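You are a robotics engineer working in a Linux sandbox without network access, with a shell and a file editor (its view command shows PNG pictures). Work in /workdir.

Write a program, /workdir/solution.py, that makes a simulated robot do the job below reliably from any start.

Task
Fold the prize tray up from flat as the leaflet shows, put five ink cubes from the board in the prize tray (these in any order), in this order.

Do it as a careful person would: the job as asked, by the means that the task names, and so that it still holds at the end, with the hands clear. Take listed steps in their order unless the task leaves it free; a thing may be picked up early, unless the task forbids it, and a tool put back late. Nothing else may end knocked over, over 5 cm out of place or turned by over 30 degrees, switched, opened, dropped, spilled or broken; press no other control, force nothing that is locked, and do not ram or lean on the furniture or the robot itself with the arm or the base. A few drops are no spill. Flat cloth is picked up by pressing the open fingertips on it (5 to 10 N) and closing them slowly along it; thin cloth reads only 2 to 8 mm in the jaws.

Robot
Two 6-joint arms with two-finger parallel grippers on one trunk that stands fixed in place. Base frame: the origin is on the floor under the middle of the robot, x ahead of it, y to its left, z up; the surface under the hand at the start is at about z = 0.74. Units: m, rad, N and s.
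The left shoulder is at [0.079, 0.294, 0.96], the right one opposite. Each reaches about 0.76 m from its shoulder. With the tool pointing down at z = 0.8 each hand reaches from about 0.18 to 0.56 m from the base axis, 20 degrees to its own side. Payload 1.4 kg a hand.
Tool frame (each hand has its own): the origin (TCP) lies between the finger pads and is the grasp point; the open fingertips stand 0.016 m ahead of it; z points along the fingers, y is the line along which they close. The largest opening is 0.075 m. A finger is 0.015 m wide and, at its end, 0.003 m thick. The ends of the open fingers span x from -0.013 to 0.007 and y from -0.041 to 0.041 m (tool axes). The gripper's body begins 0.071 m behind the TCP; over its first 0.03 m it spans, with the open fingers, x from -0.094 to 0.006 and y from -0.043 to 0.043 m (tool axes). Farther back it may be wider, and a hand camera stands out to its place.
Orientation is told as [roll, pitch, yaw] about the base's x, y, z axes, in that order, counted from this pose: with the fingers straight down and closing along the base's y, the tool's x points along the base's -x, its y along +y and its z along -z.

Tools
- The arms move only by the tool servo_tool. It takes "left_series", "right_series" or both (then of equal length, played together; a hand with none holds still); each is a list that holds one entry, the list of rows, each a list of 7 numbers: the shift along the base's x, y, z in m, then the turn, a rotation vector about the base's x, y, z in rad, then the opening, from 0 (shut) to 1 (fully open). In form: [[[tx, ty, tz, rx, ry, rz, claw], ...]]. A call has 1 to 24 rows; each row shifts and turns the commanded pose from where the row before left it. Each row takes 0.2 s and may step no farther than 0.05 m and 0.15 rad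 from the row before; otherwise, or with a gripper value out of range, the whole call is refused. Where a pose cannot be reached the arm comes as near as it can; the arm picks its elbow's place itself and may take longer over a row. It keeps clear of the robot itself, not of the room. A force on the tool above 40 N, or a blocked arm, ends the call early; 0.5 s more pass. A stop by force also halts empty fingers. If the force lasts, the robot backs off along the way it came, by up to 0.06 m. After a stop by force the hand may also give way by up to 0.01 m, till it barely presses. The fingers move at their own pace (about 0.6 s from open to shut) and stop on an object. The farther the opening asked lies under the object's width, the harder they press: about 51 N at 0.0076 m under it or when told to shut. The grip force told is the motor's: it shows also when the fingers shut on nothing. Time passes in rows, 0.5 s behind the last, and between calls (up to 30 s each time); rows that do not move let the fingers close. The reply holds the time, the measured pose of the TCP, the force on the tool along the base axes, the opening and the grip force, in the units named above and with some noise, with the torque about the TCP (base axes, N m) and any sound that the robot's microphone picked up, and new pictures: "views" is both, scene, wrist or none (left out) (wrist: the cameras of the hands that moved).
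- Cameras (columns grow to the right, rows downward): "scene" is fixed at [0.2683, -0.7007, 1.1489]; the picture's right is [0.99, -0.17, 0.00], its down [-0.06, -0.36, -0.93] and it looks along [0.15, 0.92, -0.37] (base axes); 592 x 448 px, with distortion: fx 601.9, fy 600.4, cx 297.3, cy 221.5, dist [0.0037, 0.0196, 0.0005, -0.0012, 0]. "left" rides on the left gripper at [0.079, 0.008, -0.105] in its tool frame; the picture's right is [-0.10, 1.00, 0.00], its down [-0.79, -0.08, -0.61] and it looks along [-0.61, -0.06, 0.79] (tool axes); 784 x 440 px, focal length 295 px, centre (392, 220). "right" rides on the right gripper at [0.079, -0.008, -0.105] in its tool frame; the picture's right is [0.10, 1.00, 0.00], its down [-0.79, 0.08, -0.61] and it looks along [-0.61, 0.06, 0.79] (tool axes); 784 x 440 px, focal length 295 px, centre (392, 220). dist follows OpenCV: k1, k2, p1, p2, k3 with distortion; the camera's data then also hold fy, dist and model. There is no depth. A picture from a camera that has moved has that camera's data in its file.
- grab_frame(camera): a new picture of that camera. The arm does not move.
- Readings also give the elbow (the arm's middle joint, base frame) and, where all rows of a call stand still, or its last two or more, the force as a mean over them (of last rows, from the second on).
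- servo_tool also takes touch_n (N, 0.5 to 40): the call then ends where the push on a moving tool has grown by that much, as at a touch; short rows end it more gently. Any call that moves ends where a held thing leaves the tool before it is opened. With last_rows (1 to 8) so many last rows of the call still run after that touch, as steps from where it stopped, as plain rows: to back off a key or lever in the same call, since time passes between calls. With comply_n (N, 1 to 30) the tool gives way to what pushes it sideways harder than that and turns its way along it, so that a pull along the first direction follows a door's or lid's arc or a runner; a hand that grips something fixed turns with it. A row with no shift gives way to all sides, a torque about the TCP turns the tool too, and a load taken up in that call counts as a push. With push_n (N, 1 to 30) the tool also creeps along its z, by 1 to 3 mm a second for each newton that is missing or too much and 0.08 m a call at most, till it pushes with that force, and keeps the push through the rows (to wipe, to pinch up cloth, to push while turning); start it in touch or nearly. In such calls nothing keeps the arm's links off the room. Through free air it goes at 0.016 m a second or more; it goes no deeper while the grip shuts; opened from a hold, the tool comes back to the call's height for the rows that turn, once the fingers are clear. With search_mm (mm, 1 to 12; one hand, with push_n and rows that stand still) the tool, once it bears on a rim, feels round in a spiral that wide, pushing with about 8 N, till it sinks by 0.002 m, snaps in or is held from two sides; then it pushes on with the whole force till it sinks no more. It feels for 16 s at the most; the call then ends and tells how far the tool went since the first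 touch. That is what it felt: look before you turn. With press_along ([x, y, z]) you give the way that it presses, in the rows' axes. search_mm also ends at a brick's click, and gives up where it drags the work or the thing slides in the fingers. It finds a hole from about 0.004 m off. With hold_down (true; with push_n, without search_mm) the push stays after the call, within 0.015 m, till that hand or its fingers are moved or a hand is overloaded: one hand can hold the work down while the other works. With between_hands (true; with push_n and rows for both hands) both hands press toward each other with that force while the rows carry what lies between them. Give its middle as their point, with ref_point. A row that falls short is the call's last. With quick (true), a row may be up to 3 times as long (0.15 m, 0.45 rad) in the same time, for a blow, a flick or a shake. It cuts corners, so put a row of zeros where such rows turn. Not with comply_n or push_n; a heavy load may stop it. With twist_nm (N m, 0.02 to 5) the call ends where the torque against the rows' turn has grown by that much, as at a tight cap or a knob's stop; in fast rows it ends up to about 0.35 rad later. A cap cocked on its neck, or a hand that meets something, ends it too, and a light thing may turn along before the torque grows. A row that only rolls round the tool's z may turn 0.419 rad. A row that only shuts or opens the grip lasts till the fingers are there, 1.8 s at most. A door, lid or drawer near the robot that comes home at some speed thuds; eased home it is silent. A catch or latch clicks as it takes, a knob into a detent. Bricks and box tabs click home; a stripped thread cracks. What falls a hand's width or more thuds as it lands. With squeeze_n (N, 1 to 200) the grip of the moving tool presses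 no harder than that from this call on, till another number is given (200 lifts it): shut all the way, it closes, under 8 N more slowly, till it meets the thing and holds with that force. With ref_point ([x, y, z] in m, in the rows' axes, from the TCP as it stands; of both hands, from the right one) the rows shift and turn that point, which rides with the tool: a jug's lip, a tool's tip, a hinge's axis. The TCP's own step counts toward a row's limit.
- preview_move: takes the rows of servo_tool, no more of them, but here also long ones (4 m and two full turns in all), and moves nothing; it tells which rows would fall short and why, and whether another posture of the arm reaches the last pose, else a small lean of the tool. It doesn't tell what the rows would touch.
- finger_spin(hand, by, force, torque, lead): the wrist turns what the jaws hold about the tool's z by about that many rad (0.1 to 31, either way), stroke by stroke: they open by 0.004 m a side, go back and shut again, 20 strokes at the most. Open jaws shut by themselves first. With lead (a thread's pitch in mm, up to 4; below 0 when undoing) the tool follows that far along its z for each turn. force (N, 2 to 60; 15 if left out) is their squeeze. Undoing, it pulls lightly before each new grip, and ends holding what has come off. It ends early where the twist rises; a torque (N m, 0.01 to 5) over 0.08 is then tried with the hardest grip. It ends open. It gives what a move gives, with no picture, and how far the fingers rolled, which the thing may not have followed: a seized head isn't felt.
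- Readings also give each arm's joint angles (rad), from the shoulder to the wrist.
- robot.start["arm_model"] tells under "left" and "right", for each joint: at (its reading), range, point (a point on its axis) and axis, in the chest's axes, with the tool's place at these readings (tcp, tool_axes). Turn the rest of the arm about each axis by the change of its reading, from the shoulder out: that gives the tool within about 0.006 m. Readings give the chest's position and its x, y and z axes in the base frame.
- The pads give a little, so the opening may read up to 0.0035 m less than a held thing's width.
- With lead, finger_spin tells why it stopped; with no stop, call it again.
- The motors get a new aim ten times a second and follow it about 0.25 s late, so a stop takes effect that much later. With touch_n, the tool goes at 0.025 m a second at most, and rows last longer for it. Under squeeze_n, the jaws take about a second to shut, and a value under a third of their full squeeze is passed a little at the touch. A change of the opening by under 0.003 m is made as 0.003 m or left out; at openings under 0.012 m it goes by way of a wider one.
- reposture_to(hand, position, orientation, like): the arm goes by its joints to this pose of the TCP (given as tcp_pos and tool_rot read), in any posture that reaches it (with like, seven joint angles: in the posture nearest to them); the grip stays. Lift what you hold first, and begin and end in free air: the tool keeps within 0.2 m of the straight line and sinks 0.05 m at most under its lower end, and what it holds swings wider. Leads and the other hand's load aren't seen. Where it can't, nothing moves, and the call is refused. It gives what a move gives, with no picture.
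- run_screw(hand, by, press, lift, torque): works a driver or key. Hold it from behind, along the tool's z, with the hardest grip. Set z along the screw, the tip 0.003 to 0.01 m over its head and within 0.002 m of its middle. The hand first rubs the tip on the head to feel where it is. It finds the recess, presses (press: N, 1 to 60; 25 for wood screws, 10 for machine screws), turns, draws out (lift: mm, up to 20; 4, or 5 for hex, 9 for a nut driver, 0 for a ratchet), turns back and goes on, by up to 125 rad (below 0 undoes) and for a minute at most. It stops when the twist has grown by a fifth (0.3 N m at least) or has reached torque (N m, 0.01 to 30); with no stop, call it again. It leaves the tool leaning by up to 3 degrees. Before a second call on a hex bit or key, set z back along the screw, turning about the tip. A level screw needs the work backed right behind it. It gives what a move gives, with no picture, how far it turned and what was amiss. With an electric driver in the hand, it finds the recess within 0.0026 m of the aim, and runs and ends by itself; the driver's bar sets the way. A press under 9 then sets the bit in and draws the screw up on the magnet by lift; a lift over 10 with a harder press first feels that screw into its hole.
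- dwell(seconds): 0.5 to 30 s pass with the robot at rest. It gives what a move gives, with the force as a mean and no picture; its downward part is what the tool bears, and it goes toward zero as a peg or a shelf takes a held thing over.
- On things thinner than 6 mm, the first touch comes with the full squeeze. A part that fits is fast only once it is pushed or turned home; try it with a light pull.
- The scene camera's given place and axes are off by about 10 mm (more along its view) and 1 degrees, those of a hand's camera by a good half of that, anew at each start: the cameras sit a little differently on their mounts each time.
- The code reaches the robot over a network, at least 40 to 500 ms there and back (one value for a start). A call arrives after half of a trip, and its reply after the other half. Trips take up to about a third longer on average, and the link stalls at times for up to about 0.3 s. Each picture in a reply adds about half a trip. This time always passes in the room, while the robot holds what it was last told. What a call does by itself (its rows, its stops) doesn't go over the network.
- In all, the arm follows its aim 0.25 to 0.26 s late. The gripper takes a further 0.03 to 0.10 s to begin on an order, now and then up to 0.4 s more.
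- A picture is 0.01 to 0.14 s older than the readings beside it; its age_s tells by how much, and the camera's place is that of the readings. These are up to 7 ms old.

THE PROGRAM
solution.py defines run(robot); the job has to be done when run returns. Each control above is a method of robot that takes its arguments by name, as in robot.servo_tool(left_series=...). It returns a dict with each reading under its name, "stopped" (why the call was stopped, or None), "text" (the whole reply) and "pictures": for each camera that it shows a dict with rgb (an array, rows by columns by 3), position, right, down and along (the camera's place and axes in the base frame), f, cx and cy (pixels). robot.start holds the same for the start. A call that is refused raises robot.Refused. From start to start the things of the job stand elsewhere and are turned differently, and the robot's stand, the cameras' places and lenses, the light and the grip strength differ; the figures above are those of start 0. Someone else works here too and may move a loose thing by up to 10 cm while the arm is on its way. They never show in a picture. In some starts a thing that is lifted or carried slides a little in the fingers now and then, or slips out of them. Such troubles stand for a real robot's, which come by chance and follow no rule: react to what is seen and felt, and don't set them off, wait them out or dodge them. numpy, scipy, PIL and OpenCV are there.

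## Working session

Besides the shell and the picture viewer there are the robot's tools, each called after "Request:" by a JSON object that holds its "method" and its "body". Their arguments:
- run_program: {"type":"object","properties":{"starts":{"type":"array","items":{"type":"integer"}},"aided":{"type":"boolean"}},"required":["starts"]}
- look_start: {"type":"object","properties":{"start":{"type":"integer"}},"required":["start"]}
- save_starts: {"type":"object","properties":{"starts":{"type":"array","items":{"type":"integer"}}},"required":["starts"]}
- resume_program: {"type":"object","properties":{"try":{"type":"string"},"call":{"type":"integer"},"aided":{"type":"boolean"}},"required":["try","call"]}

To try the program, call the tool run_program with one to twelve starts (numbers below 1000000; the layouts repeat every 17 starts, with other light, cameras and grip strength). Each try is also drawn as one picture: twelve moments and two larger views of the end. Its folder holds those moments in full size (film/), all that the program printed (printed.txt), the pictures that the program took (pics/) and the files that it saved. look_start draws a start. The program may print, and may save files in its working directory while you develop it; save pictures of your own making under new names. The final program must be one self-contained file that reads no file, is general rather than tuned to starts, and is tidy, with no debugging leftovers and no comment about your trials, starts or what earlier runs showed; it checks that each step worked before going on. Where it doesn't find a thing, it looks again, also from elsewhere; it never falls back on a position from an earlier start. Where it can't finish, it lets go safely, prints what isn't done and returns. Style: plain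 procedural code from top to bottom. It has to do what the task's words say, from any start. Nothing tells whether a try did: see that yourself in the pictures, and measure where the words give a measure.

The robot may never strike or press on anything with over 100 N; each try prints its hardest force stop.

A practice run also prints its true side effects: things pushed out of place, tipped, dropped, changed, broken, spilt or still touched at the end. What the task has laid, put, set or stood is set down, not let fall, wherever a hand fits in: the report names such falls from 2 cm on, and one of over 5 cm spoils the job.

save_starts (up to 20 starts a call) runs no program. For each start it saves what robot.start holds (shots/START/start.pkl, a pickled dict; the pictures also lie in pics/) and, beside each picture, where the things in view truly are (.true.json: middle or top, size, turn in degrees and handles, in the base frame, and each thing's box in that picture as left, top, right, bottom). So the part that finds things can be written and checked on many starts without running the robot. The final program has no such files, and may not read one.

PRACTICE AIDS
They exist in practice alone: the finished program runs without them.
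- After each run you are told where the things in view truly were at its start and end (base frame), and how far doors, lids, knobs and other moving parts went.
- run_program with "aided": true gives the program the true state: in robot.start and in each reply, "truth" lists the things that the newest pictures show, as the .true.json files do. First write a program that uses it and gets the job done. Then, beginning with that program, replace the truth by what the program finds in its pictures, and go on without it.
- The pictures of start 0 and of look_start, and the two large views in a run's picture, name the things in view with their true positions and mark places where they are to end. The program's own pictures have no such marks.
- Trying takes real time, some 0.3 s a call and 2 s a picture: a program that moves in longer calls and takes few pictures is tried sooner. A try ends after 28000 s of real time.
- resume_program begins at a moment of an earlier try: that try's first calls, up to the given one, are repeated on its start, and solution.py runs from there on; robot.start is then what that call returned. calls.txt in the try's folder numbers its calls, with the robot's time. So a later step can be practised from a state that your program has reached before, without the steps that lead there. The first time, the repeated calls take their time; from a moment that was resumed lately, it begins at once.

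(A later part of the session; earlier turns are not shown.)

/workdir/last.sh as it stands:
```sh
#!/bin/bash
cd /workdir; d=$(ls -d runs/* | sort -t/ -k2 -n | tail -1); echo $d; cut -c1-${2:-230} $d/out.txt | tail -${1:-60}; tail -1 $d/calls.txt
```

```bash
cd /workdir && ./last.sh 200 170
```

```text
runs/032_start3
338 closed l at -9,155,17 e 0,2,1 F 0,1,16 w67.2  | 277,127,83 bw:78 fw:77 rbe:81 rfe:79 
339 rolled 28 w63.4 l at -9,141,30 e -0,-1,-3 F -1,4,18 w55.8  | 276,125,83 bw:80 fw:85 rbe:96 rfe:124 riw:10 
== end 277,123,83 bw:81 fw:82 rbe:81 rfe:79 riw:8 
347 closed l at -7,155,18 e 0,1,1 F 2,2,16 w65.1  | 277,125,83 bw:81 fw:82 rbe:81 rfe:79 riw:8 
348 rolled 28 w60.2 l at -10,138,29 e -3,-3,-3 F 0,5,13 w51.9  | 281,118,86 bw:82 fw:90 rbe:89 rfe:116 riw:33 rwt:12 
== end 281,110,86 bw:82 fw:82 rbe:81 rfe:79 riw:12 
355 closed l at -10,155,18 e 0,2,1 F 0,3,16 w64.5  | 281,112,86 bw:82 fw:82 rbe:81 rfe:79 riw:12 
356 rolled 28 w58.8 l at -12,139,29 e -3,-1,-3 F 0,3,6 w48.6  | 285,105,88 bw:83 fw:90 rbe:88 rfe:111 riw:40 rwt:10 
== end 284,100,88 bw:83 fw:82 rbe:81 rfe:79 riw:16 
363 closed l at -10,154,17 e 0,1,1 F 3,2,16 w64.8  | 285,102,88 bw:83 fw:82 rbe:81 rfe:79 riw:16 
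364 rolled 28 w57.9 l at -14,140,29 e -4,1,-2 F -0,3,16 w49.5  | 285,99,89 bw:84 fw:91 rbe:91 rfe:113 riw:47 rwt:10 
== end 285,92,88 bw:83 fw:82 rbe:81 rfe:79 riw:19 
372 closed l at -7,154,17 e 0,2,0 F 1,3,19 w64.8  | 285,95,88 bw:83 fw:82 rbe:81 rfe:79 riw:20 
373 rolled 28 w56.8 l at -12,137,28 e -5,-1,-2 F -2,6,13 w48.9  | 287,90,90 bw:83 fw:91 rbe:90 rfe:117 riw:51 rwt:10 
== end 287,82,89 bw:83 fw:82 rbe:81 rfe:79 riw:22 
381 closed l at -7,151,18 e 0,0,1 F 2,2,18 w65.1  | 287,83,89 bw:83 fw:82 rbe:81 rfe:79 riw:24 
382 rolled 28 w55.7 l at -10,130,27 e -3,-5,-4 F -4,3,15 w42.9  | 287,83,89 bw:84 fw:92 rbe:99 rfe:130 riw:76 rwt:10 
== end 287,82,89 bw:83 fw:82 rbe:81 rfe:79 riw:38 
389 closed l at -10,146,17 e 0,1,0 F 3,1,14 w63.9  | 288,85,89 bw:83 fw:82 rbe:82 rfe:83 riw:40 
390 rolled 22 w49.2 l at -11,128,25 e -1,-2,-2 F 1,-0,2 w37.8 stopped in row 4 (left hand): the held thing left the tool; the comman | 288,86,89 bw:83 fw:88 rbe:100 rfe:1
== end 287,84,89 bw:83 fw:82 rbe:82 rfe:79 riw:46 
398 folded 148 in32.9 w22.2 roll28.0 l at -13,140,21 e -3,28,-1 F 2,-1,1 w58.2 stopped in row 4 (left hand): the force on the tool passed its limit a | 293,81,87 bw:83 fw
   roll 4.9 inset 30.4
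== end 292,79,87 bw:83 fw:82 rbe:81 rfe:79 riw:46 
406 folded 156 in31.8 w18.7 roll28.0 l at -17,115,23 e -5,3,1 F -2,5,19 w18.3  | 302,76,90 bw:83 fw:92 rbe:107 rfe:105 riw:112 rwt:7 
   roll 28.9 inset 27.9
== end 304,73,89 bw:82 fw:82 rbe:82 rfe:79 riw:61 
413 folded 164 in31.2 w15.0 roll28.0 l at -14,115,21 e -4,5,0 F -1,5,17 w15.0  | 305,72,90 bw:83 fw:92 rbe:101 rfe:126 riw:130 rwt:4 
   roll 29.4 inset 25.8
== end 306,62,89 bw:83 fw:82 rbe:81 rfe:79 riw:71 
420 closed l at -13,123,18 e -0,5,1 F 2,4,21 w62.7  | 306,63,89 bw:83 fw:82 rbe:81 rfe:79 riw:74 
421 rolled 44 w57.5 l at -9,96,29 e 4,-5,-6 F 2,2,12 w45.9  | 306,64,89 bw:83 fw:63 rbe:81 rfe:79 riw:116 row:5 rwt:6 
== end 305,64,89 bw:83 fw:64 rbe:81 rfe:79 riw:71 
428 closed l at -14,123,17 e 0,5,0 F 2,4,22 w62.1  | 305,65,89 bw:83 fw:65 rbe:81 rfe:79 riw:73 
429 rolled 44 w57.0 l at -15,94,28 e -1,-7,-7 F 1,1,15 w44.1  | 305,65,89 bw:83 fw:65 rbe:81 rfe:79 riw:119 row:6 rwt:6 
== end 305,66,89 bw:83 fw:65 rbe:81 rfe:79 riw:71 
436 closed l at -14,121,17 e 0,3,0 F -1,4,21 w59.4  | 305,66,89 bw:83 fw:65 rbe:81 rfe:79 riw:76 
437 rolled 44 w55.4 l at -15,92,28 e -2,-7,-7 F 1,2,15 w43.2  | 305,66,89 bw:83 fw:65 rbe:81 rfe:79 riw:120 row:6 rwt:6 
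== end 305,66,89 bw:83 fw:65 rbe:81 rfe:79 riw:71 
445 closed l at -11,123,17 e -0,4,0 F 1,4,20 w61.5  | 305,67,89 bw:83 fw:65 rbe:81 rfe:78 riw:74 
446 rolled 44 w56.6 l at -13,94,28 e -1,-7,-7 F 1,2,15 w42.9  | 305,67,89 bw:83 fw:62 rbe:81 rfe:78 riw:119 row:5 rwt:7 
== end 305,68,89 bw:83 fw:65 rbe:81 rfe:78 riw:71 
454 closed l at -14,123,17 e -0,4,0 F 1,4,20 w59.1  | 305,68,89 bw:83 fw:65 rbe:81 rfe:78 riw:75 
455 rolled 44 w55.2 l at -16,99,30 e -2,-2,-5 F 1,3,13 w45.0  | 305,68,89 bw:83 fw:65 rbe:81 rfe:81 riw:96 row:45 rwt:9 
== end 305,68,89 bw:83 fw:65 rbe:81 rfe:79 riw:71 row:20 
463 closed l at -12,111,17 e -0,2,0 F -2,2,20 w65.7  | 305,70,89 bw:83 fw:65 rbe:81 rfe:79 riw:71 row:19 
464 rolled 44 w51.8 l at -15,85,29 e -2,0,-5 F 0,2,14 w45.3  | 304,70,89 bw:80 fw:63 rbe:88 rfe:91 riw:65 row:84 
== end 305,70,89 bw:80 fw:65 rbe:81 rfe:79 riw:67 row:42 
467 761.1 s grab_frame
```

```bash
cd /workdir && ls && cat mk.sh && cat kin.py ctl.py
```

```text
aid.py
cal.pkl
ctl.py
dev.py
e1.py
e2.py
e3.py
e4.py
e5.py
e6.py
e7.py
kin.py
last.sh
lib0.py
lib1.py
mk.sh
pics
runs
shots
show.py
solution.py
stage0.py
start0
steps.py
t_cal.py
t_cal2.py
t_fing.py
t_fr.py
t_k.py
t_map.py
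t_r.py
t_roll.py
v
vis0.py
vis1.py
#!/bin/bash
cd /workdir; cat kin.py vis1.py ctl.py dev.py stage0.py aid.py steps.py "$@" > solution.py
import numpy as np
from scipy.spatial.transform import Rotation as Rot
R0 = np.diag([-1.0, 1.0, -1.0])
def rv(v): return Rot.from_rotvec(v).as_matrix()
def logr(R): return Rot.from_matrix(R).as_rotvec()
def axrot(a, t):
    K = np.array([[0, -a[2], a[1]], [a[2], 0, -a[0]], [-a[1], a[0], 0]])
    return np.eye(3) + np.sin(t) * K + (1 - np.cos(t)) * K @ K
J = [0, 1, 3, 4, 5, 6]
class Arm:
    def __init__(s, start, h):
        m = start['arm_model'][h]
        s.q0 = np.array(m['at'])[J]; s.rng = np.array(m['range'])[J]
        s.pt = np.array(m['point'])[J] + start['chest position']
        s.ax = np.array(m['axis'])[J]; s.ax /= np.linalg.norm(s.ax, axis=1)[:, None]
        s.p = np.array(m['tcp']) + start['chest position']; s.R = np.array(m['tool_axes']).T
    def fk(s, q):
        R = np.eye(3); t = np.zeros(3); P = []; A = []
        for i in range(6):
            P.append(R @ s.pt[i] + t); A.append(R @ s.ax[i])
            Ri = axrot(s.ax[i], q[i] - s.q0[i]); t = t + R @ (s.pt[i] - Ri @ s.pt[i]); R = R @ Ri
        return R @ s.p + t, R @ s.R, np.array(P), np.array(A)
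    def ik(s, p, R, q=None):
        q = (s.q0 if q is None else q).copy()
        for it in range(60):
            pp, RR, P, A = s.fk(q)
            e = np.r_[p - pp, 0.3 * logr(R @ RR.T)]
            if np.linalg.norm(e) < 1e-4: break
            Jm = np.vstack([np.cross(A, pp - P).T, 0.3 * A.T])
            d = np.linalg.solve(Jm.T @ Jm + 1e-4 * np.eye(6), Jm.T @ e)
            q = q + d * min(1, 0.4 / np.abs(d).max())
        margin = np.minimum(q - s.rng[:, 0], s.rng[:, 1] - q)
        return q, np.linalg.norm(e), margin
def ori(yaw, fwd=0.0, side=0.0):
    """degrees: yaw about z; fwd > 0 fingers point away from the camera side; side > 0 fingers point to the tool's +y."""
    return rv([0, 0, np.radians(yaw)]) @ rv([0, -np.radians(fwd), 0]) @ rv([np.radians(side), 0, 0]) @ R0
JOINTS = [0, 1, 3, 4, 5, 6]
STIFF = np.array([80.0, 80.0, 80.0, 25.0, 10.0, 10.0])
STICK = np.radians([0.25, 0.65, 0.45, 0.28, 0.42, 0.38])
TABLE_Z = 0.74
CAL_MEAN = np.r_[np.zeros(14), np.radians([0.05, 0.12, 0.5, 0.75])]
CAL_SD = np.r_[np.radians([3, 1.5, 1.5, 4, 3, 5]), [0.015] * 3, np.radians([0.7, 0.7]), [0.001] * 3, np.radians([0.05, 0.08, 0.2, 0.3])]
TIP = np.array([0.0, 0.0, 0.016])


def make_hand(robot, name):
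    start = robot.start
    model = start['arm_model'][name]
    axes = np.array(model['axis'])[JOINTS]
    chest = np.array(start['chest position'])
    hand = dict(robot=robot, name=name, q0=np.array(model['at'])[JOINTS], limits=np.array(model['range'])[JOINTS],
                points=np.array(model['point'])[JOINTS] + chest, axes=axes / np.linalg.norm(axes, axis=1)[:, None],
                tcp=np.array(model['tcp']) + chest, tool=ortho(np.array(model['tool_axes']).T),
                cal=CAL_MEAN.copy(), sightings=[], slack=np.zeros(6), mount=MOUNT[name], load=np.zeros(6))
    read(hand, start)
    hand['aim'] = hand['q'].copy()
    hand['opening'] = hand['width']
    return hand


def chain(hand, q):
    R, t = np.eye(3), np.zeros(3)
    points, axes = np.zeros((6, 3)), np.zeros((6, 3))
    for i in range(6):
        points[i], axes[i] = R @ hand['points'][i] + t, R @ hand['axes'][i]
        R = R @ axrot(hand['axes'][i], q[i] - hand['q0'][i])
        t = points[i] - R @ hand['points'][i]
    return R @ hand['tcp'] + t, R @ hand['tool'], points, axes


def gravity_torque(hand, q):
    p, _, points, axes = chain(hand, q)
    centres = np.array([(points[1] + points[2]) / 2, (points[2] + points[3]) / 2, points[4], (points[5] + p) / 2])
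    weights = 9.8 * np.array([1.4, 1.0, 0.7, 0.7])
    torque = np.zeros(4)
    for k in range(4):
        first = k if k < 3 else 3
        lever = weights[first:] @ (centres[first:] - points[k + 1])
        torque[k] = lever[0] * axes[k + 1][1] - lever[1] * axes[k + 1][0]
    return torque


def true_chain(hand, q, cal=None, torque=None):
    cal = hand['cal'] if cal is None else cal
    torque = gravity_torque(hand, q) if torque is None else torque
    p, R, points, axes = chain(hand, q + cal[:6] + np.r_[0, cal[14:] * torque, 0])
    tilt = axrot([1, 0, 0], cal[9]) @ axrot([0, 1, 0], cal[10])
    base = hand['points'][0]
    return tilt @ (p + R @ cal[11:14] - base) + base + cal[6:9], tilt @ R, points + cal[6:9], axes


def inverse(hand, forward, p, R, q):
    for _ in range(40):
        p1, R1, points, axes = forward(hand, q)
        error = np.r_[p - p1, 0.3 * logr(R @ R1.T)]
        if np.linalg.norm(error) < 5e-5:
            break
        jac = np.vstack([np.cross(axes, p1 - points).T, 0.3 * axes.T])
        step = np.linalg.solve(jac.T @ jac + 5e-5 * np.eye(6), jac.T @ error)
        q = q + step * min(1, 0.4 / np.abs(step).max())
    return q, np.linalg.norm(error)


def margin(hand, p, R, at=TIP):
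    q, miss = inverse(hand, true_chain, p - R @ at, R, hand['q0'])
    if miss > 1e-3:
        return -1.0
    return min((q - hand['limits'][:, 0]).min(), (hand['limits'][:, 1] - q).min(), (2.75 - q[2]) if 0 else 9)


def read(hand, reply):
    name = hand['name']
    R = Rot.from_euler('xyz', reply[name + '_tool_rot']).as_matrix() @ R0
    q = np.array(reply[name + '_joint angles'])[JOINTS]
    hand['q'] = inverse(hand, chain, np.array(reply[name + '_tcp_pos']), R, q)[0]
    hand['width'] = reply[name + '_width']
    hand['force'] = np.array(reply[name + '_wrist_force'])
    hand['reply'] = reply


def pose(hand, at=TIP):
    p, R = true_chain(hand, hand['q'])[:2]
    return p + R @ at, R


def camera(hand, q=None):
    p, R = true_chain(hand, hand['q'] if q is None else q)[:2]
    return p + R @ hand['mount'][0], R @ hand['mount'][1]


def recalibrate(hand):
    torques = [gravity_torque(hand, s[0]) for s in hand['sightings']]

    def misfit(cal):
        out = []
        for (q, c, Rc, weight), torque in zip(hand['sightings'], torques):
            p, R = true_chain(hand, q, cal, torque)[:2]
            out.append(weight @ np.r_[p + R @ hand['mount'][0] - c, logr(R @ hand['mount'][1] @ Rc.T)])
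        return np.ravel(out)
    hand['cal'], r, _ = solve(misfit, hand['cal'], CAL_SD, CAL_MEAN, scale=2.5, iters=3)
    return r


def plan_rows(hand, way, at, step, turn, free):
    """way: (point, axes, opening in m, force in N) each, None keeps a value."""
    before = hand['aim'] + hand['slack'] + hand['load']
    if free:
        hand['aim'] = hand['q'].copy()
        before = hand['aim'] + hand['slack']
        hand['load'] = np.zeros(6)
        hand['push'] = np.zeros(3)
    q = hand['aim']
    p, R = true_chain(hand, q)[:2]
    p, opening, push = p + R @ at, hand['opening'], hand.get('push', np.zeros(3))
    last = chain(hand, before)[:2]
    rows, states = [], []
    slack = hand['slack']
    for target in way:
        p1, R1, opening1, push1 = [old if new is None else new for old, new in zip((p, R, opening, push), (*target, *[None] * 4))]
        p1, push1 = np.array(p1, float), np.array(push1, float)
        spin = logr(R1 @ R.T)
        n = int(max(1, np.ceil(max(np.linalg.norm(p1 - p) / step, np.linalg.norm(spin) / turn, np.linalg.norm(push1 - push) / 3))))
        for i in range(1, n + 1):
            k = i / n
            pk, Rk = p + k * (p1 - p), rv(k * spin) @ R
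            qk, miss = inverse(hand, true_chain, pk - Rk @ at, Rk, q)
            if miss > 1e-3 or np.abs(qk - q).max() > 0.8 or (qk < hand['limits'][:, 0] - 0.02).any() or (qk > hand['limits'][:, 1] + 0.02).any():
                raise ValueError('the %s hand cannot reach %s %s' % (hand['name'], pk.round(3), qk.round(2)))
            qk = np.clip(qk, hand['limits'][:, 0] + 0.012, hand['limits'][:, 1] - 0.012)
            slack = np.clip(slack + 8 * (qk - q), -STICK, STICK)
            q = qk
            _, _, points, axes = true_chain(hand, q)
            load = np.cross(axes, pk - points) @ (push + k * (push1 - push)) / STIFF
            now = chain(hand, np.clip(q + slack + load, hand['limits'][:, 0] + 0.005, hand['limits'][:, 1] - 0.005))[:2]
            shift, rot = now[0] - last[0], logr(now[1] @ last[1].T)
            parts = int(max(1, np.ceil(max(np.linalg.norm(shift) / 0.048, np.linalg.norm(rot) / 0.145))))
            width = opening + k * (opening1 - opening)
            for _ in range(parts):
                rows.append([float(v) for v in (*shift / parts, *rot / parts, np.clip(width / 0.075, 0, 1))])
                states.append((q, slack, load, width, push + k * (push1 - push)))
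            last = now
        p, R, opening, push = p1, R1, opening1, push1
    return rows, states


def glide(hand, way, at=TIP, step=0.03, turn=0.1, free=False, tag='', views=None, **options):
    rows, states = plan_rows(hand, way, np.array(at), step, turn, free)
    for i in range(0, len(rows), 24):
        end = min(i + 24, len(rows))
        more = dict(views=views) if views and end == len(rows) else {}
        reply = hand['robot'].servo_tool(**{hand['name'] + '_series': [rows[i:end]]}, **options, **more)
        read(hand, reply)
        hand['aim'], hand['slack'], hand['load'], hand['opening'], hand['push'] = states[end - 1]
        fault = reply['stopped'] or 'out of reach' in reply['text']
        log(hand, reply, tag, at, states[-1][0])  # DEV
        if fault:
            hand['aim'], hand['slack'], hand['load'], hand['push'] = hand['q'].copy(), np.zeros(6), np.zeros(6), np.zeros(3)
            return False
    return True


def place(hand, p, R, opening=None, at=TIP, tol=0.0015, tries=3, **options):
    for _ in range(tries):
        ok = glide(hand, [(p, R, opening)], at, free=True, **options)
        p1, R1 = pose(hand, np.array(at))
        if not ok or (np.linalg.norm(p1 - p) < tol and np.linalg.norm(logr(R1 @ R.T)) < 6 * tol):
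            break
    return ok


def snap(hand):
    reply = hand['robot'].grab_frame(camera=hand['name'])
    log(hand, reply, 'snap', TIP, None)  # DEV
    return reply['pictures'][hand['name']]
```

```bash
cd /workdir && cat dev.py stage0.py aid.py steps.py e6.py
```

```text
import pickle, os
DEV = dict(n=0, truth=[], tray=None, keep=[])
def say(*a):
    open('out.txt', 'a').write(' '.join(str(x) for x in a) + '\n')
def tr():
    T = {t['name']: t for t in DEV['truth']}
    s = ''
    if 'prize tray' in T: s += '%d,%d,%d ' % (*[round(1000 * v) for v in T['prize tray']['centre'][:2]], T['prize tray']['yaw']) + ('t%s ' % T['prize tray']['tilt'] if T['prize tray']['tilt'] else '')
    for k, t in sorted(T.items()):
        if 'now' in t and abs(t['now']) > 2.5: s += ''.join(w[0] for w in k.split()[2:]) + ':%.0f ' % t['now']
    for k, t in sorted(DEV.get('known', {}).items()):
        if k not in T and 'now' in t and abs(t['now']) > 2.5: s += ''.join(w[0] for w in k.split()[2:]) + ':? '
    return s
def log(hand, reply, tag, at, qgoal):
    DEV['n'] += 1
    if 'truth' in reply: DEV['truth'] = reply['truth']; DEV.setdefault('known', {}).update({t['name']: t for t in reply['truth']})
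    for c, pic in reply.get('pictures', {}).items():
        DEV['keep'].append(dict(n=DEV['n'], cam=c, pic=pic, tag=tag, truth=reply.get('truth'), tray=DEV['tray'], width=hand['width'], hand=hand['name'], camera=camera(hand), tool=pose(hand, np.zeros(3))))
    if qgoal is None: return
    at = np.array(at, float)
    p, R = pose(hand, at); g, Rg = true_chain(hand, qgoal)[:2]; g = g + Rg @ at
    c, T = DEV['tray'] if DEV['tray'] is not None else (np.zeros(3), np.eye(3))
    f = lambda v: ','.join('%.0f' % x for x in v)
    extra = [l for l in reply['text'].split('\n') if 'out of reach' in l or 'sound' in l or 'heard' in l]
    if tag or extra or reply['stopped']:
        say(DEV['n'], tag, hand['name'][0], 'at', f(T.T @ (p - c) * 1000), 'e', f(T.T @ (p - g) * 1000), 'F', f(T.T @ hand['force']), 'w%.1f' % (hand['width'] * 1000), (reply['stopped'] or '')[:70], *[e[:200] for e in extra], '|', tr())
def save_state(name, *things):
    strip = lambda t: {k: v for k, v in t.items() if k not in ('robot', 'reply')} if isinstance(t, dict) else t
    pickle.dump((DEV['n'], [strip(t) for t in things]), open(name + '.pkl', 'wb')); say('STATE', name, 'call', DEV['n'])
def load_state(robot, path):
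    DEV['n'], things = pickle.load(open(path, 'rb'))
    for t in things:
        if isinstance(t, dict) and 'aim' in t: t['robot'] = robot; t['reply'] = robot.start
    DEV['truth'] = robot.start.get('truth', [])
    return things
def dump(): pickle.dump(DEV['keep'], open('pics.pkl', 'wb'))
def scene(hand, tag='scene'):
    log(hand, hand['robot'].grab_frame(camera='scene'), tag, TIP, hand['aim'])
def run(robot):
    try:
        exp(robot)
    except ValueError as e:
        import traceback
        say('ABORT', e, [f.lineno for f in traceback.extract_tb(e.__traceback__)])
    dump()
def resume(robot, path, n):
    L, R, tray = load_state(robot, path); DEV['n'] = n
    for h in (L, R):
        read(h, robot.start); h.update(aim=h['q'].copy(), slack=np.zeros(6), load=np.zeros(6), push=np.zeros(3), opening=h['width'])
    DEV['known'] = {t['name']: t for t in robot.start.get('truth', [])}
    return L, R, tray if isinstance(tray, dict) else {}
def tray_point(tray, x, y, z): return tray[0] + tray[1] @ np.array([x, y, z]) / 1000
def sight_flat(hand, pic, tray, search):
    c, Rc = camera(hand); c0, T = tray
    c, Rc = T.T @ (c - c0), T.T @ Rc
    if search:
        s, x, y, yaw = flat_search(pic, c, Rc, -0.05, 0.05, -0.05, 0.05, range(-9, 10, 3))
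        Y = rv([0, 0, np.radians(yaw)]); c, Rc = Y.T @ (c - [x, y, 0]), Y.T @ Rc
    c, Rc, n, med, cov = flat_fit(pic, c, Rc)
    if n < 60: say('bad sight', n); return
    TT = np.kron(np.eye(2), T); cov = TT @ cov @ TT.T + np.diag([0.0006 ** 2] * 3 + [0.003 ** 2] * 3)
    hand['sightings'].append((hand['q'].copy(), c0 + T @ c, T @ Rc, np.linalg.inv(np.linalg.cholesky(cov))))
    e = camera(hand)[0] - (c0 + T @ c)
    r = recalibrate(hand)
    say('sight', hand['name'], n, 'pred err', (e * 1000).round(1), 'rms', np.sqrt(np.mean(r ** 2)).round(2))
def calibrate(robot):
    L, R = make_hand(robot, 'left'), make_hand(robot, 'right')
    DEV['truth'] = robot.start['truth']
    t = [t for t in DEV['truth'] if t['name'] == 'prize tray'][0]
    tray = (np.array(t['centre'][:2] + [0.74]), rv([0, 0, np.radians((t['yaw'] + 180) % 180) - np.pi / 2])); DEV['tray'] = tray
    for h in (L, R):
        h['mount'] = calibrate_mount(h['name'], robot.start['pictures'][h['name']], h['width'])[:2]
    glide(R, [([0.3, -0.3, 0.93], ori(0))], free=True)
    for h, poses in ((L, [(0, 0, 150, 0, -10, 0), (-30, 0, 70, 0, 10, 20), (-30, 20, 70, -30, 0, -25), (0, 60, 70, -90, 0, 0), (-20, 110, 60, -90, 25, 20), (20, -30, 60, -80, -15, -25), (-20, -40, 70, 60, 0, 0)]),
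                     (R, [(-40, -120, 120, 45, 10, 0), (-30, -90, 70, 90, 25, 0), (-60, -100, 60, 10, 10, 30), (-20, -110, 60, 70, 10, -20), (-40, -40, 60, 60, 30, 0), (-60, -130, 60, 100, 0, 20)])):
        for i, (x, y, z, *o) in enumerate(poses):
            p = tray_point(tray, x, y, z)
            if margin(h, p, ori(*o)) < 0.05: say('skip', i); continue
            glide(h, [(p, ori(*o), 0.0), ()], free=True)
            sight_flat(h, snap(h), tray, len(h['sightings']) < 2)
        glide(h, [(pose(h)[0] + [0, 0, 0.05],), ([0.3, 0.3 if h is L else -0.25, 0.92], ori(0))], free=True)
    return L, R, tray
def relocate_flat(hand, tray):
    pic = snap(hand)
    cw, Rw = camera(hand); c0, T = tray
    c, Rc = T.T @ (cw - c0), T.T @ Rw
    s, x, y, yaw = flat_search(pic, c, Rc, -0.04, 0.04, -0.04, 0.04, range(-12, 13, 3))
    Y = rv([0, 0, np.radians(yaw)]); c, Rc = Y.T @ (c - [x, y, 0]), Y.T @ Rc
    c, Rc, n, med, cov = flat_fit(pic, c, Rc)
    T = rv([0, 0, logr(Rw @ Rc.T)[2]]); tip = c + Rc @ (Rw.T @ (pose(hand)[0] - cw)); c0 = pose(hand)[0] - T @ tip
    say('reloc', n, (c0 * 1000).round(1), np.degrees(logr(Rw @ Rc.T)).round(1))
    c0[2] = TABLE_Z
    DEV['tray'] = (c0, T)
    return c0, T
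def truth_tray():
    t = DEV['known']['prize tray']
    DEV['tray'] = (np.array(t['centre'][:2] + [0.74]), rv([0, 0, np.radians((t['yaw'] + 180) % 180) - np.pi / 2]))
    return DEV['tray']
def angle(name):
    return DEV['known']['prize tray ' + name]['now']
def truth_look(hand, tray, views='wrist'):
    if views:
        log(hand, hand['robot'].grab_frame(camera=hand['name']), '', TIP, None)
        log(hand, hand['robot'].grab_frame(camera='scene'), '', TIP, None)
    K = DEV['known']; t = K['prize tray']
    a = lambda n: K.get('prize tray ' + n, {}).get('now', 0.0)
    tray.update(c=np.array(t['centre'][:2] + [0.74]), T=rv([0, 0, np.radians(t['yaw'] - 90)]),
                wall={-1: a('back wall'), 1: a('front wall')},
                ear={(sx, sy): a('%s %s ear' % (ny, nx)) for sx, nx in ((-1, 'back'), (1, 'front')) for sy, ny in ((-1, 'left'), (1, 'right'))},
                end={sy: [a(ny + ' outer wall'), a(ny + ' wall top'), a(ny + ' inner wall')] for sy, ny in ((-1, 'left'), (1, 'right'))})
    DEV['tray'] = (tray['c'], tray['T'])
    return tray
look = truth_look
UP = np.array([0.0, 0.0, 1.0])
TCP = np.zeros(3)
CARD = 0.0018
WALL_HINGE, WALL = 0.0633, 0.044
END_HINGE, TOP_HINGE, INNER = 0.0958, 0.1423, 0.0452
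OPEN = 0.074
sin = lambda a: np.sin(np.radians(a))
cos = lambda a: np.cos(np.radians(a))


def facing(direction):
    """Axes of an upright tool whose camera side is turned away from the direction."""
    return ori(np.degrees(np.arctan2(direction[1], direction[0])))


def pinch_pose(pinch, roll, width):
    """Place and axes of the tool when its inner fingertip stands on the pinch's spot."""
    R = rv(np.cross(pinch['out'], UP) * np.radians(roll)) @ pinch['upright']
    return pinch['spot'] + UP * 0.003 * max(0, sin(roll)) - R @ pin_tip(pinch, width), R


def pin_tip(pinch, width):
    return np.array([0, -np.sign(pinch['upright'][:, 1] @ pinch['out']) * width / 2, 0.016])


def pinch_state(hand, pinch):
    R = pose(hand)[1]
    return np.degrees(logr(R @ pinch['upright'].T) @ np.cross(pinch['out'], UP)), hand['width']


def plan_pinch(hand, hinge, out, inset, most, aside=0.0):
    """The way round for the hand that can roll farthest about the pinning finger."""
    best = None
    for s in (1, -1):
        pinch = dict(spot=hinge - out * inset + UP * CARD - s * aside * np.cross(UP, out), out=out, upright=facing(s * np.cross(UP, out)), top=-1, hinge=hinge)
        for roll in range(0, most + 1, 2):
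            if margin(hand, *pinch_pose(pinch, roll, 0.065), TCP) < 0.07:
                break
            pinch['top'] = roll
        pinch['score'] = pinch['top'] - 12 * np.linalg.norm(logr(pinch['upright'] @ pose(hand)[1].T)) / np.pi
        if best is None or pinch['score'] > best['score']:
            best = pinch
    return best


def land(hand, pinch, roll, press, height=0.06, width=OPEN):
    p, R = pinch_pose(pinch, roll, width)
    now = pose(hand, TCP)[0]
    glide(hand, [(np.r_[now[:2], max(now[2], p[2] + height)],), (p + UP * height, R, width), ()], TCP, free=True, turn=0.14, squeeze_n=200)
    place(hand, p + UP * 0.006, R, width, TCP, tries=2)
    ok = glide(hand, [(p,), (None, None, None, -press * UP)], TCP, step=0.005)
    pinch['spot'][:2] = pose(hand, pin_tip(pinch, hand['width']))[0][:2]
    return ok


def leave(hand, pinch, height=0.06, width=OPEN):
    roll, now = pinch_state(hand, pinch)
    hand['opening'] = now
    way = [(*pinch_pose(pinch, roll, now), now, -8 * UP)] + [(*pinch_pose(pinch, roll, w), w) for w in np.linspace(now, width, int(abs(width - now) / 0.01) + 2)[1:]]
    p, R = pinch_pose(pinch, roll, width)
    glide(hand, way + [(p, R, width, 0 * UP), (p + UP * height, pinch_pose(pinch, roll / 2, width)[1])], TCP, squeeze_n=200)


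def lift_flap(hand, pinch, length, rest, through):
    """One finger pins the card, the other holds the flap's edge; rolling the hand about the pin bends the flap up."""
    reach, height = length * cos(rest), length * sin(rest)
    if not land(hand, pinch, -2, 20):
        return 0
    inset = (pinch['hinge'] - pinch['spot']) @ pinch['out']
    hand['opening'] = inset + reach - 0.014
    if not glide(hand, [pinch_pose(pinch, -1.5, inset + reach), ()], TCP, squeeze_n=17, tag='closed'):
        return 0
    inset = hand['width'] - reach
    pinch['spot'][:2] = pose(hand, pin_tip(pinch, hand['width']))[0][:2]
    angles = np.arange(rest, 125)
    span = np.hypot(inset + length * cos(angles), length * sin(angles))
    rolls = np.degrees(np.arctan2(length * sin(angles), inset + length * cos(angles)) - np.arcsin(height / span))
    widths = np.sqrt(span ** 2 - height ** 2)
    top = min(pinch['top'], np.interp(60, angles - rolls, rolls))
    hand['opening'] = np.interp(top, rolls, widths) - 0.012
    glide(hand, [pinch_pose(pinch, r, np.interp(r, rolls, widths)) for r in np.linspace(0, top, int(top / 7) + 2)[1:]], TCP, turn=0.14,
          tag='rolled %d w%.1f' % (top, 1000 * np.interp(top, rolls, widths)))
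    return np.interp(top, rolls, angles)


def fold_flap(hand, pinch, peak, radius=0.031):
    """With the flap's edge free to slide on the pad, the jaws close and the outer fingertip bends the flap to the peak angle."""
    if not land(hand, pinch, 0, 22):
        return
    inset = (pinch['hinge'] - pinch['spot']) @ pinch['out']
    way = [(*pinch_pose(pinch, 2, 0.068), 0.068)]
    for angle in np.arange(peak, 79, -12)[::-1]:
        rise = np.degrees(np.arctan2(radius * sin(angle) - CARD * cos(angle), inset + radius * cos(angle) + CARD * sin(angle)))
        roll = min(pinch['top'], rise)
        width = min(0.066, (inset * sin(angle) + CARD) / sin(angle - roll))
        way.append((*pinch_pose(pinch, roll, width), width))
    glide(hand, way + [()], TCP, squeeze_n=25, turn=0.07, tag='folded %d in%.1f w%.1f roll%.1f' % (peak, inset * 1000, width * 1000, roll))
    say('   roll %.1f' % pinch_state(hand, pinch)[0], 'inset %.1f' % (1000 * (pinch['hinge'] - pose(hand, pin_tip(pinch, hand['width']))[0]) @ pinch['out']))  # DEV


def raise_wall(hand, tray, side):
    peak = 155
    for _ in range(14):
        rest = max(0, tray['wall'][side])
        if rest > 79 or peak > 165:
            return rest > 78
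        out = side * tray['T'][:, 0]
        hinge = tray['c'] + out * WALL_HINGE
        pinch = plan_pinch(hand, hinge, out, min(0.047, 0.0695 - WALL * cos(rest) - 0.002 * (rest > 5)), 36)
        if rest < 45:
            lift_flap(hand, pinch, WALL, rest, False)
        elif rest < 65:
            fold_flap(hand, pinch, 140, 0.026)
        else:
            fold_flap(hand, pinch, peak)
            peak += 8
        leave(hand, pinch)
        look(hand, tray)
        say('== wall', tr())  # DEV
    return False


def swung(pinch, turn):
    """The same pinch, turned about the pinning finger."""
    R = rv(UP * np.radians(turn))
    return dict(pinch, out=R @ pinch['out'], upright=R @ pinch['upright'])


def upright_for(hand, spot, direction):
    """Of the two upright tool postures that close along the direction, the one farther from the joint limits."""
    return max((facing(s * np.cross(UP, direction)) for s in (1, -1)), key=lambda R: margin(hand, spot, R))


def turn_ear(hand, tray, side, end):
    """One finger pins the floor; the other swings round from outside and draws the ear in."""
    u, v = end * tray['T'][:, 1], side * tray['T'][:, 0]
    sense = np.cross(u, v)[2]
    spot = tray['c'] + 0.074 * u + 0.016 * v + UP * CARD
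    square = dict(spot=spot, out=u, upright=upright_for(hand, spot, u))
    pinch = swung(square, 60 * sense)
    if land(hand, pinch, 10, 12):
        way = [(*pinch_pose(swung(square, a * sense), 10, w), w) for a, w in ((50, OPEN), (40, OPEN), (30, 0.07), (20, 0.064), (10, 0.054), (2, 0.044), (0, 0.034), (0, 0.024), (0, 0.014))]
        glide(hand, way + [()], TCP, squeeze_n=12, tag='ear turned')
        pinch = square
    leave(hand, pinch)


def crease_ear(hand, tray, side, end, peak):
    """One finger pins the end flap; opening the jaws, the back of the other pushes the ear past square."""
    u, v = end * tray['T'][:, 1], side * tray['T'][:, 0]
    upright = upright_for(hand, tray['c'] + 0.11 * u + 0.03 * v, u)
    straight = upright[:, 0] @ v > 0
    pinch = dict(spot=tray['c'] + 0.143 * u + (0.043 if straight else 0.02) * v + UP * CARD, out=-u, upright=upright)
    if land(hand, pinch, 8, 14, width=0.014):
        glide(hand, [(*pinch_pose(pinch, 8, w), w) for w in np.linspace(0.014, OPEN, 8)[1:]] + [()], TCP, tag='ear creased')
    leave(hand, pinch, width=0.03)


def fold_ear(hand, tray, side, end):
    for _ in range(4):
        rest = tray['ear'][side, end]
        if rest > 76:
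            return True
        if rest < 42:
            turn_ear(hand, tray, side, end)
        else:
            crease_ear(hand, tray, side, end, 155)
        look(hand, tray)
        say('== ear', tr())  # DEV
    return False


def end_profile(angles):
    """Outward distance from the floor's hinge and height of the outer wall's top, the inner wall's top and its edge."""
    total = np.cumsum(angles)
    return np.cumsum(np.array([0.0441, 0.0048, 0.0428])[:, None] * np.c_[cos(total), sin(total)], axis=0)


def tuck(hand, tray, end):
    out = end * tray['T'][:, 1]
    hinge = tray['c'] + out * END_HINGE + UP * CARD / 2
    upright = upright_for(hand, hinge + UP * 0.03, out)
    hinge = hinge + upright[:, 0] * 0.01
    pinch = dict(out=out, upright=upright)
    angles = tray['end'][end]
    total = sum(angles)
    start = end_profile(angles)[1] + 0.03 * np.array([cos(total), sin(total)])
    def finger(s, h, width):
        return hinge + out * s + UP * h - upright @ pin_tip(pinch, width), upright, width
    glide(hand, [(np.r_[pose(hand, TCP)[0][:2], 0.85],), finger(start[0] + 0.008, 0.10, OPEN)], TCP, free=True, squeeze_n=200)
    place(hand, *finger(start[0] + 0.008, start[1] + 0.008, OPEN), TCP, tries=2, tag='over')
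    for s, h, w in ((start[0] - 0.008, start[1] - 0.004, OPEN), (-0.012, 0.051, OPEN), (-0.024, 0.045, 0.07), (-0.03, 0.036, 0.064), (-0.029, 0.026, 0.05), (-0.022, 0.018, 0.036), (-0.012, 0.012, 0.02), (-0.006, 0.01, 0)):
        glide(hand, [finger(s, h, w), ()], TCP, step=0.004, tag='tuck', views='both')
    glide(hand, [(None, None, 0.03), (), (pose(hand, TCP)[0] + UP * 0.07,)], TCP, tag='away')


def fold_end(hand, tray, end):
    peak = 148
    for _ in range(16):
        outer, curl = max(0, tray['end'][end][0]), max(0, sum(tray['end'][end][1:]))
        out = end * tray['T'][:, 1]
        if curl < 74 and outer < 10 and peak < 170:
            pinch = plan_pinch(hand, tray['c'] + out * TOP_HINGE, out, min(0.032, 0.0695 - INNER * cos(curl) - 0.002 * (curl > 5)), 28, 0.008)
            if curl < 45:
                lift_flap(hand, pinch, INNER, curl, False)
            else:
                fold_flap(hand, pinch, peak)
                peak += 8
        elif outer < 44:
            pinch = plan_pinch(hand, tray['c'] + out * END_HINGE, out, 0.068 - end_profile(tray['end'][end])[:, 0].max(), 44, 0.012)
            lift_flap(hand, pinch, 0.048, outer, False)
        else:
            return True
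        leave(hand, pinch)
        look(hand, tray)
        say('== end', tr())  # DEV
    return False
def exp(robot):
    L, R, tray = resume(robot, '/workdir/runs/031_start3/up.pkl', 331)
    look(L, tray)
    if fold_end(L, tray, 1 if tray['T'][1, 1] > 0 else -1):
        save_state('end', L, R, tray)
        tuck(L, tray, 1 if tray['T'][1, 1] > 0 else -1)
        look(L, tray); say(tr())
```

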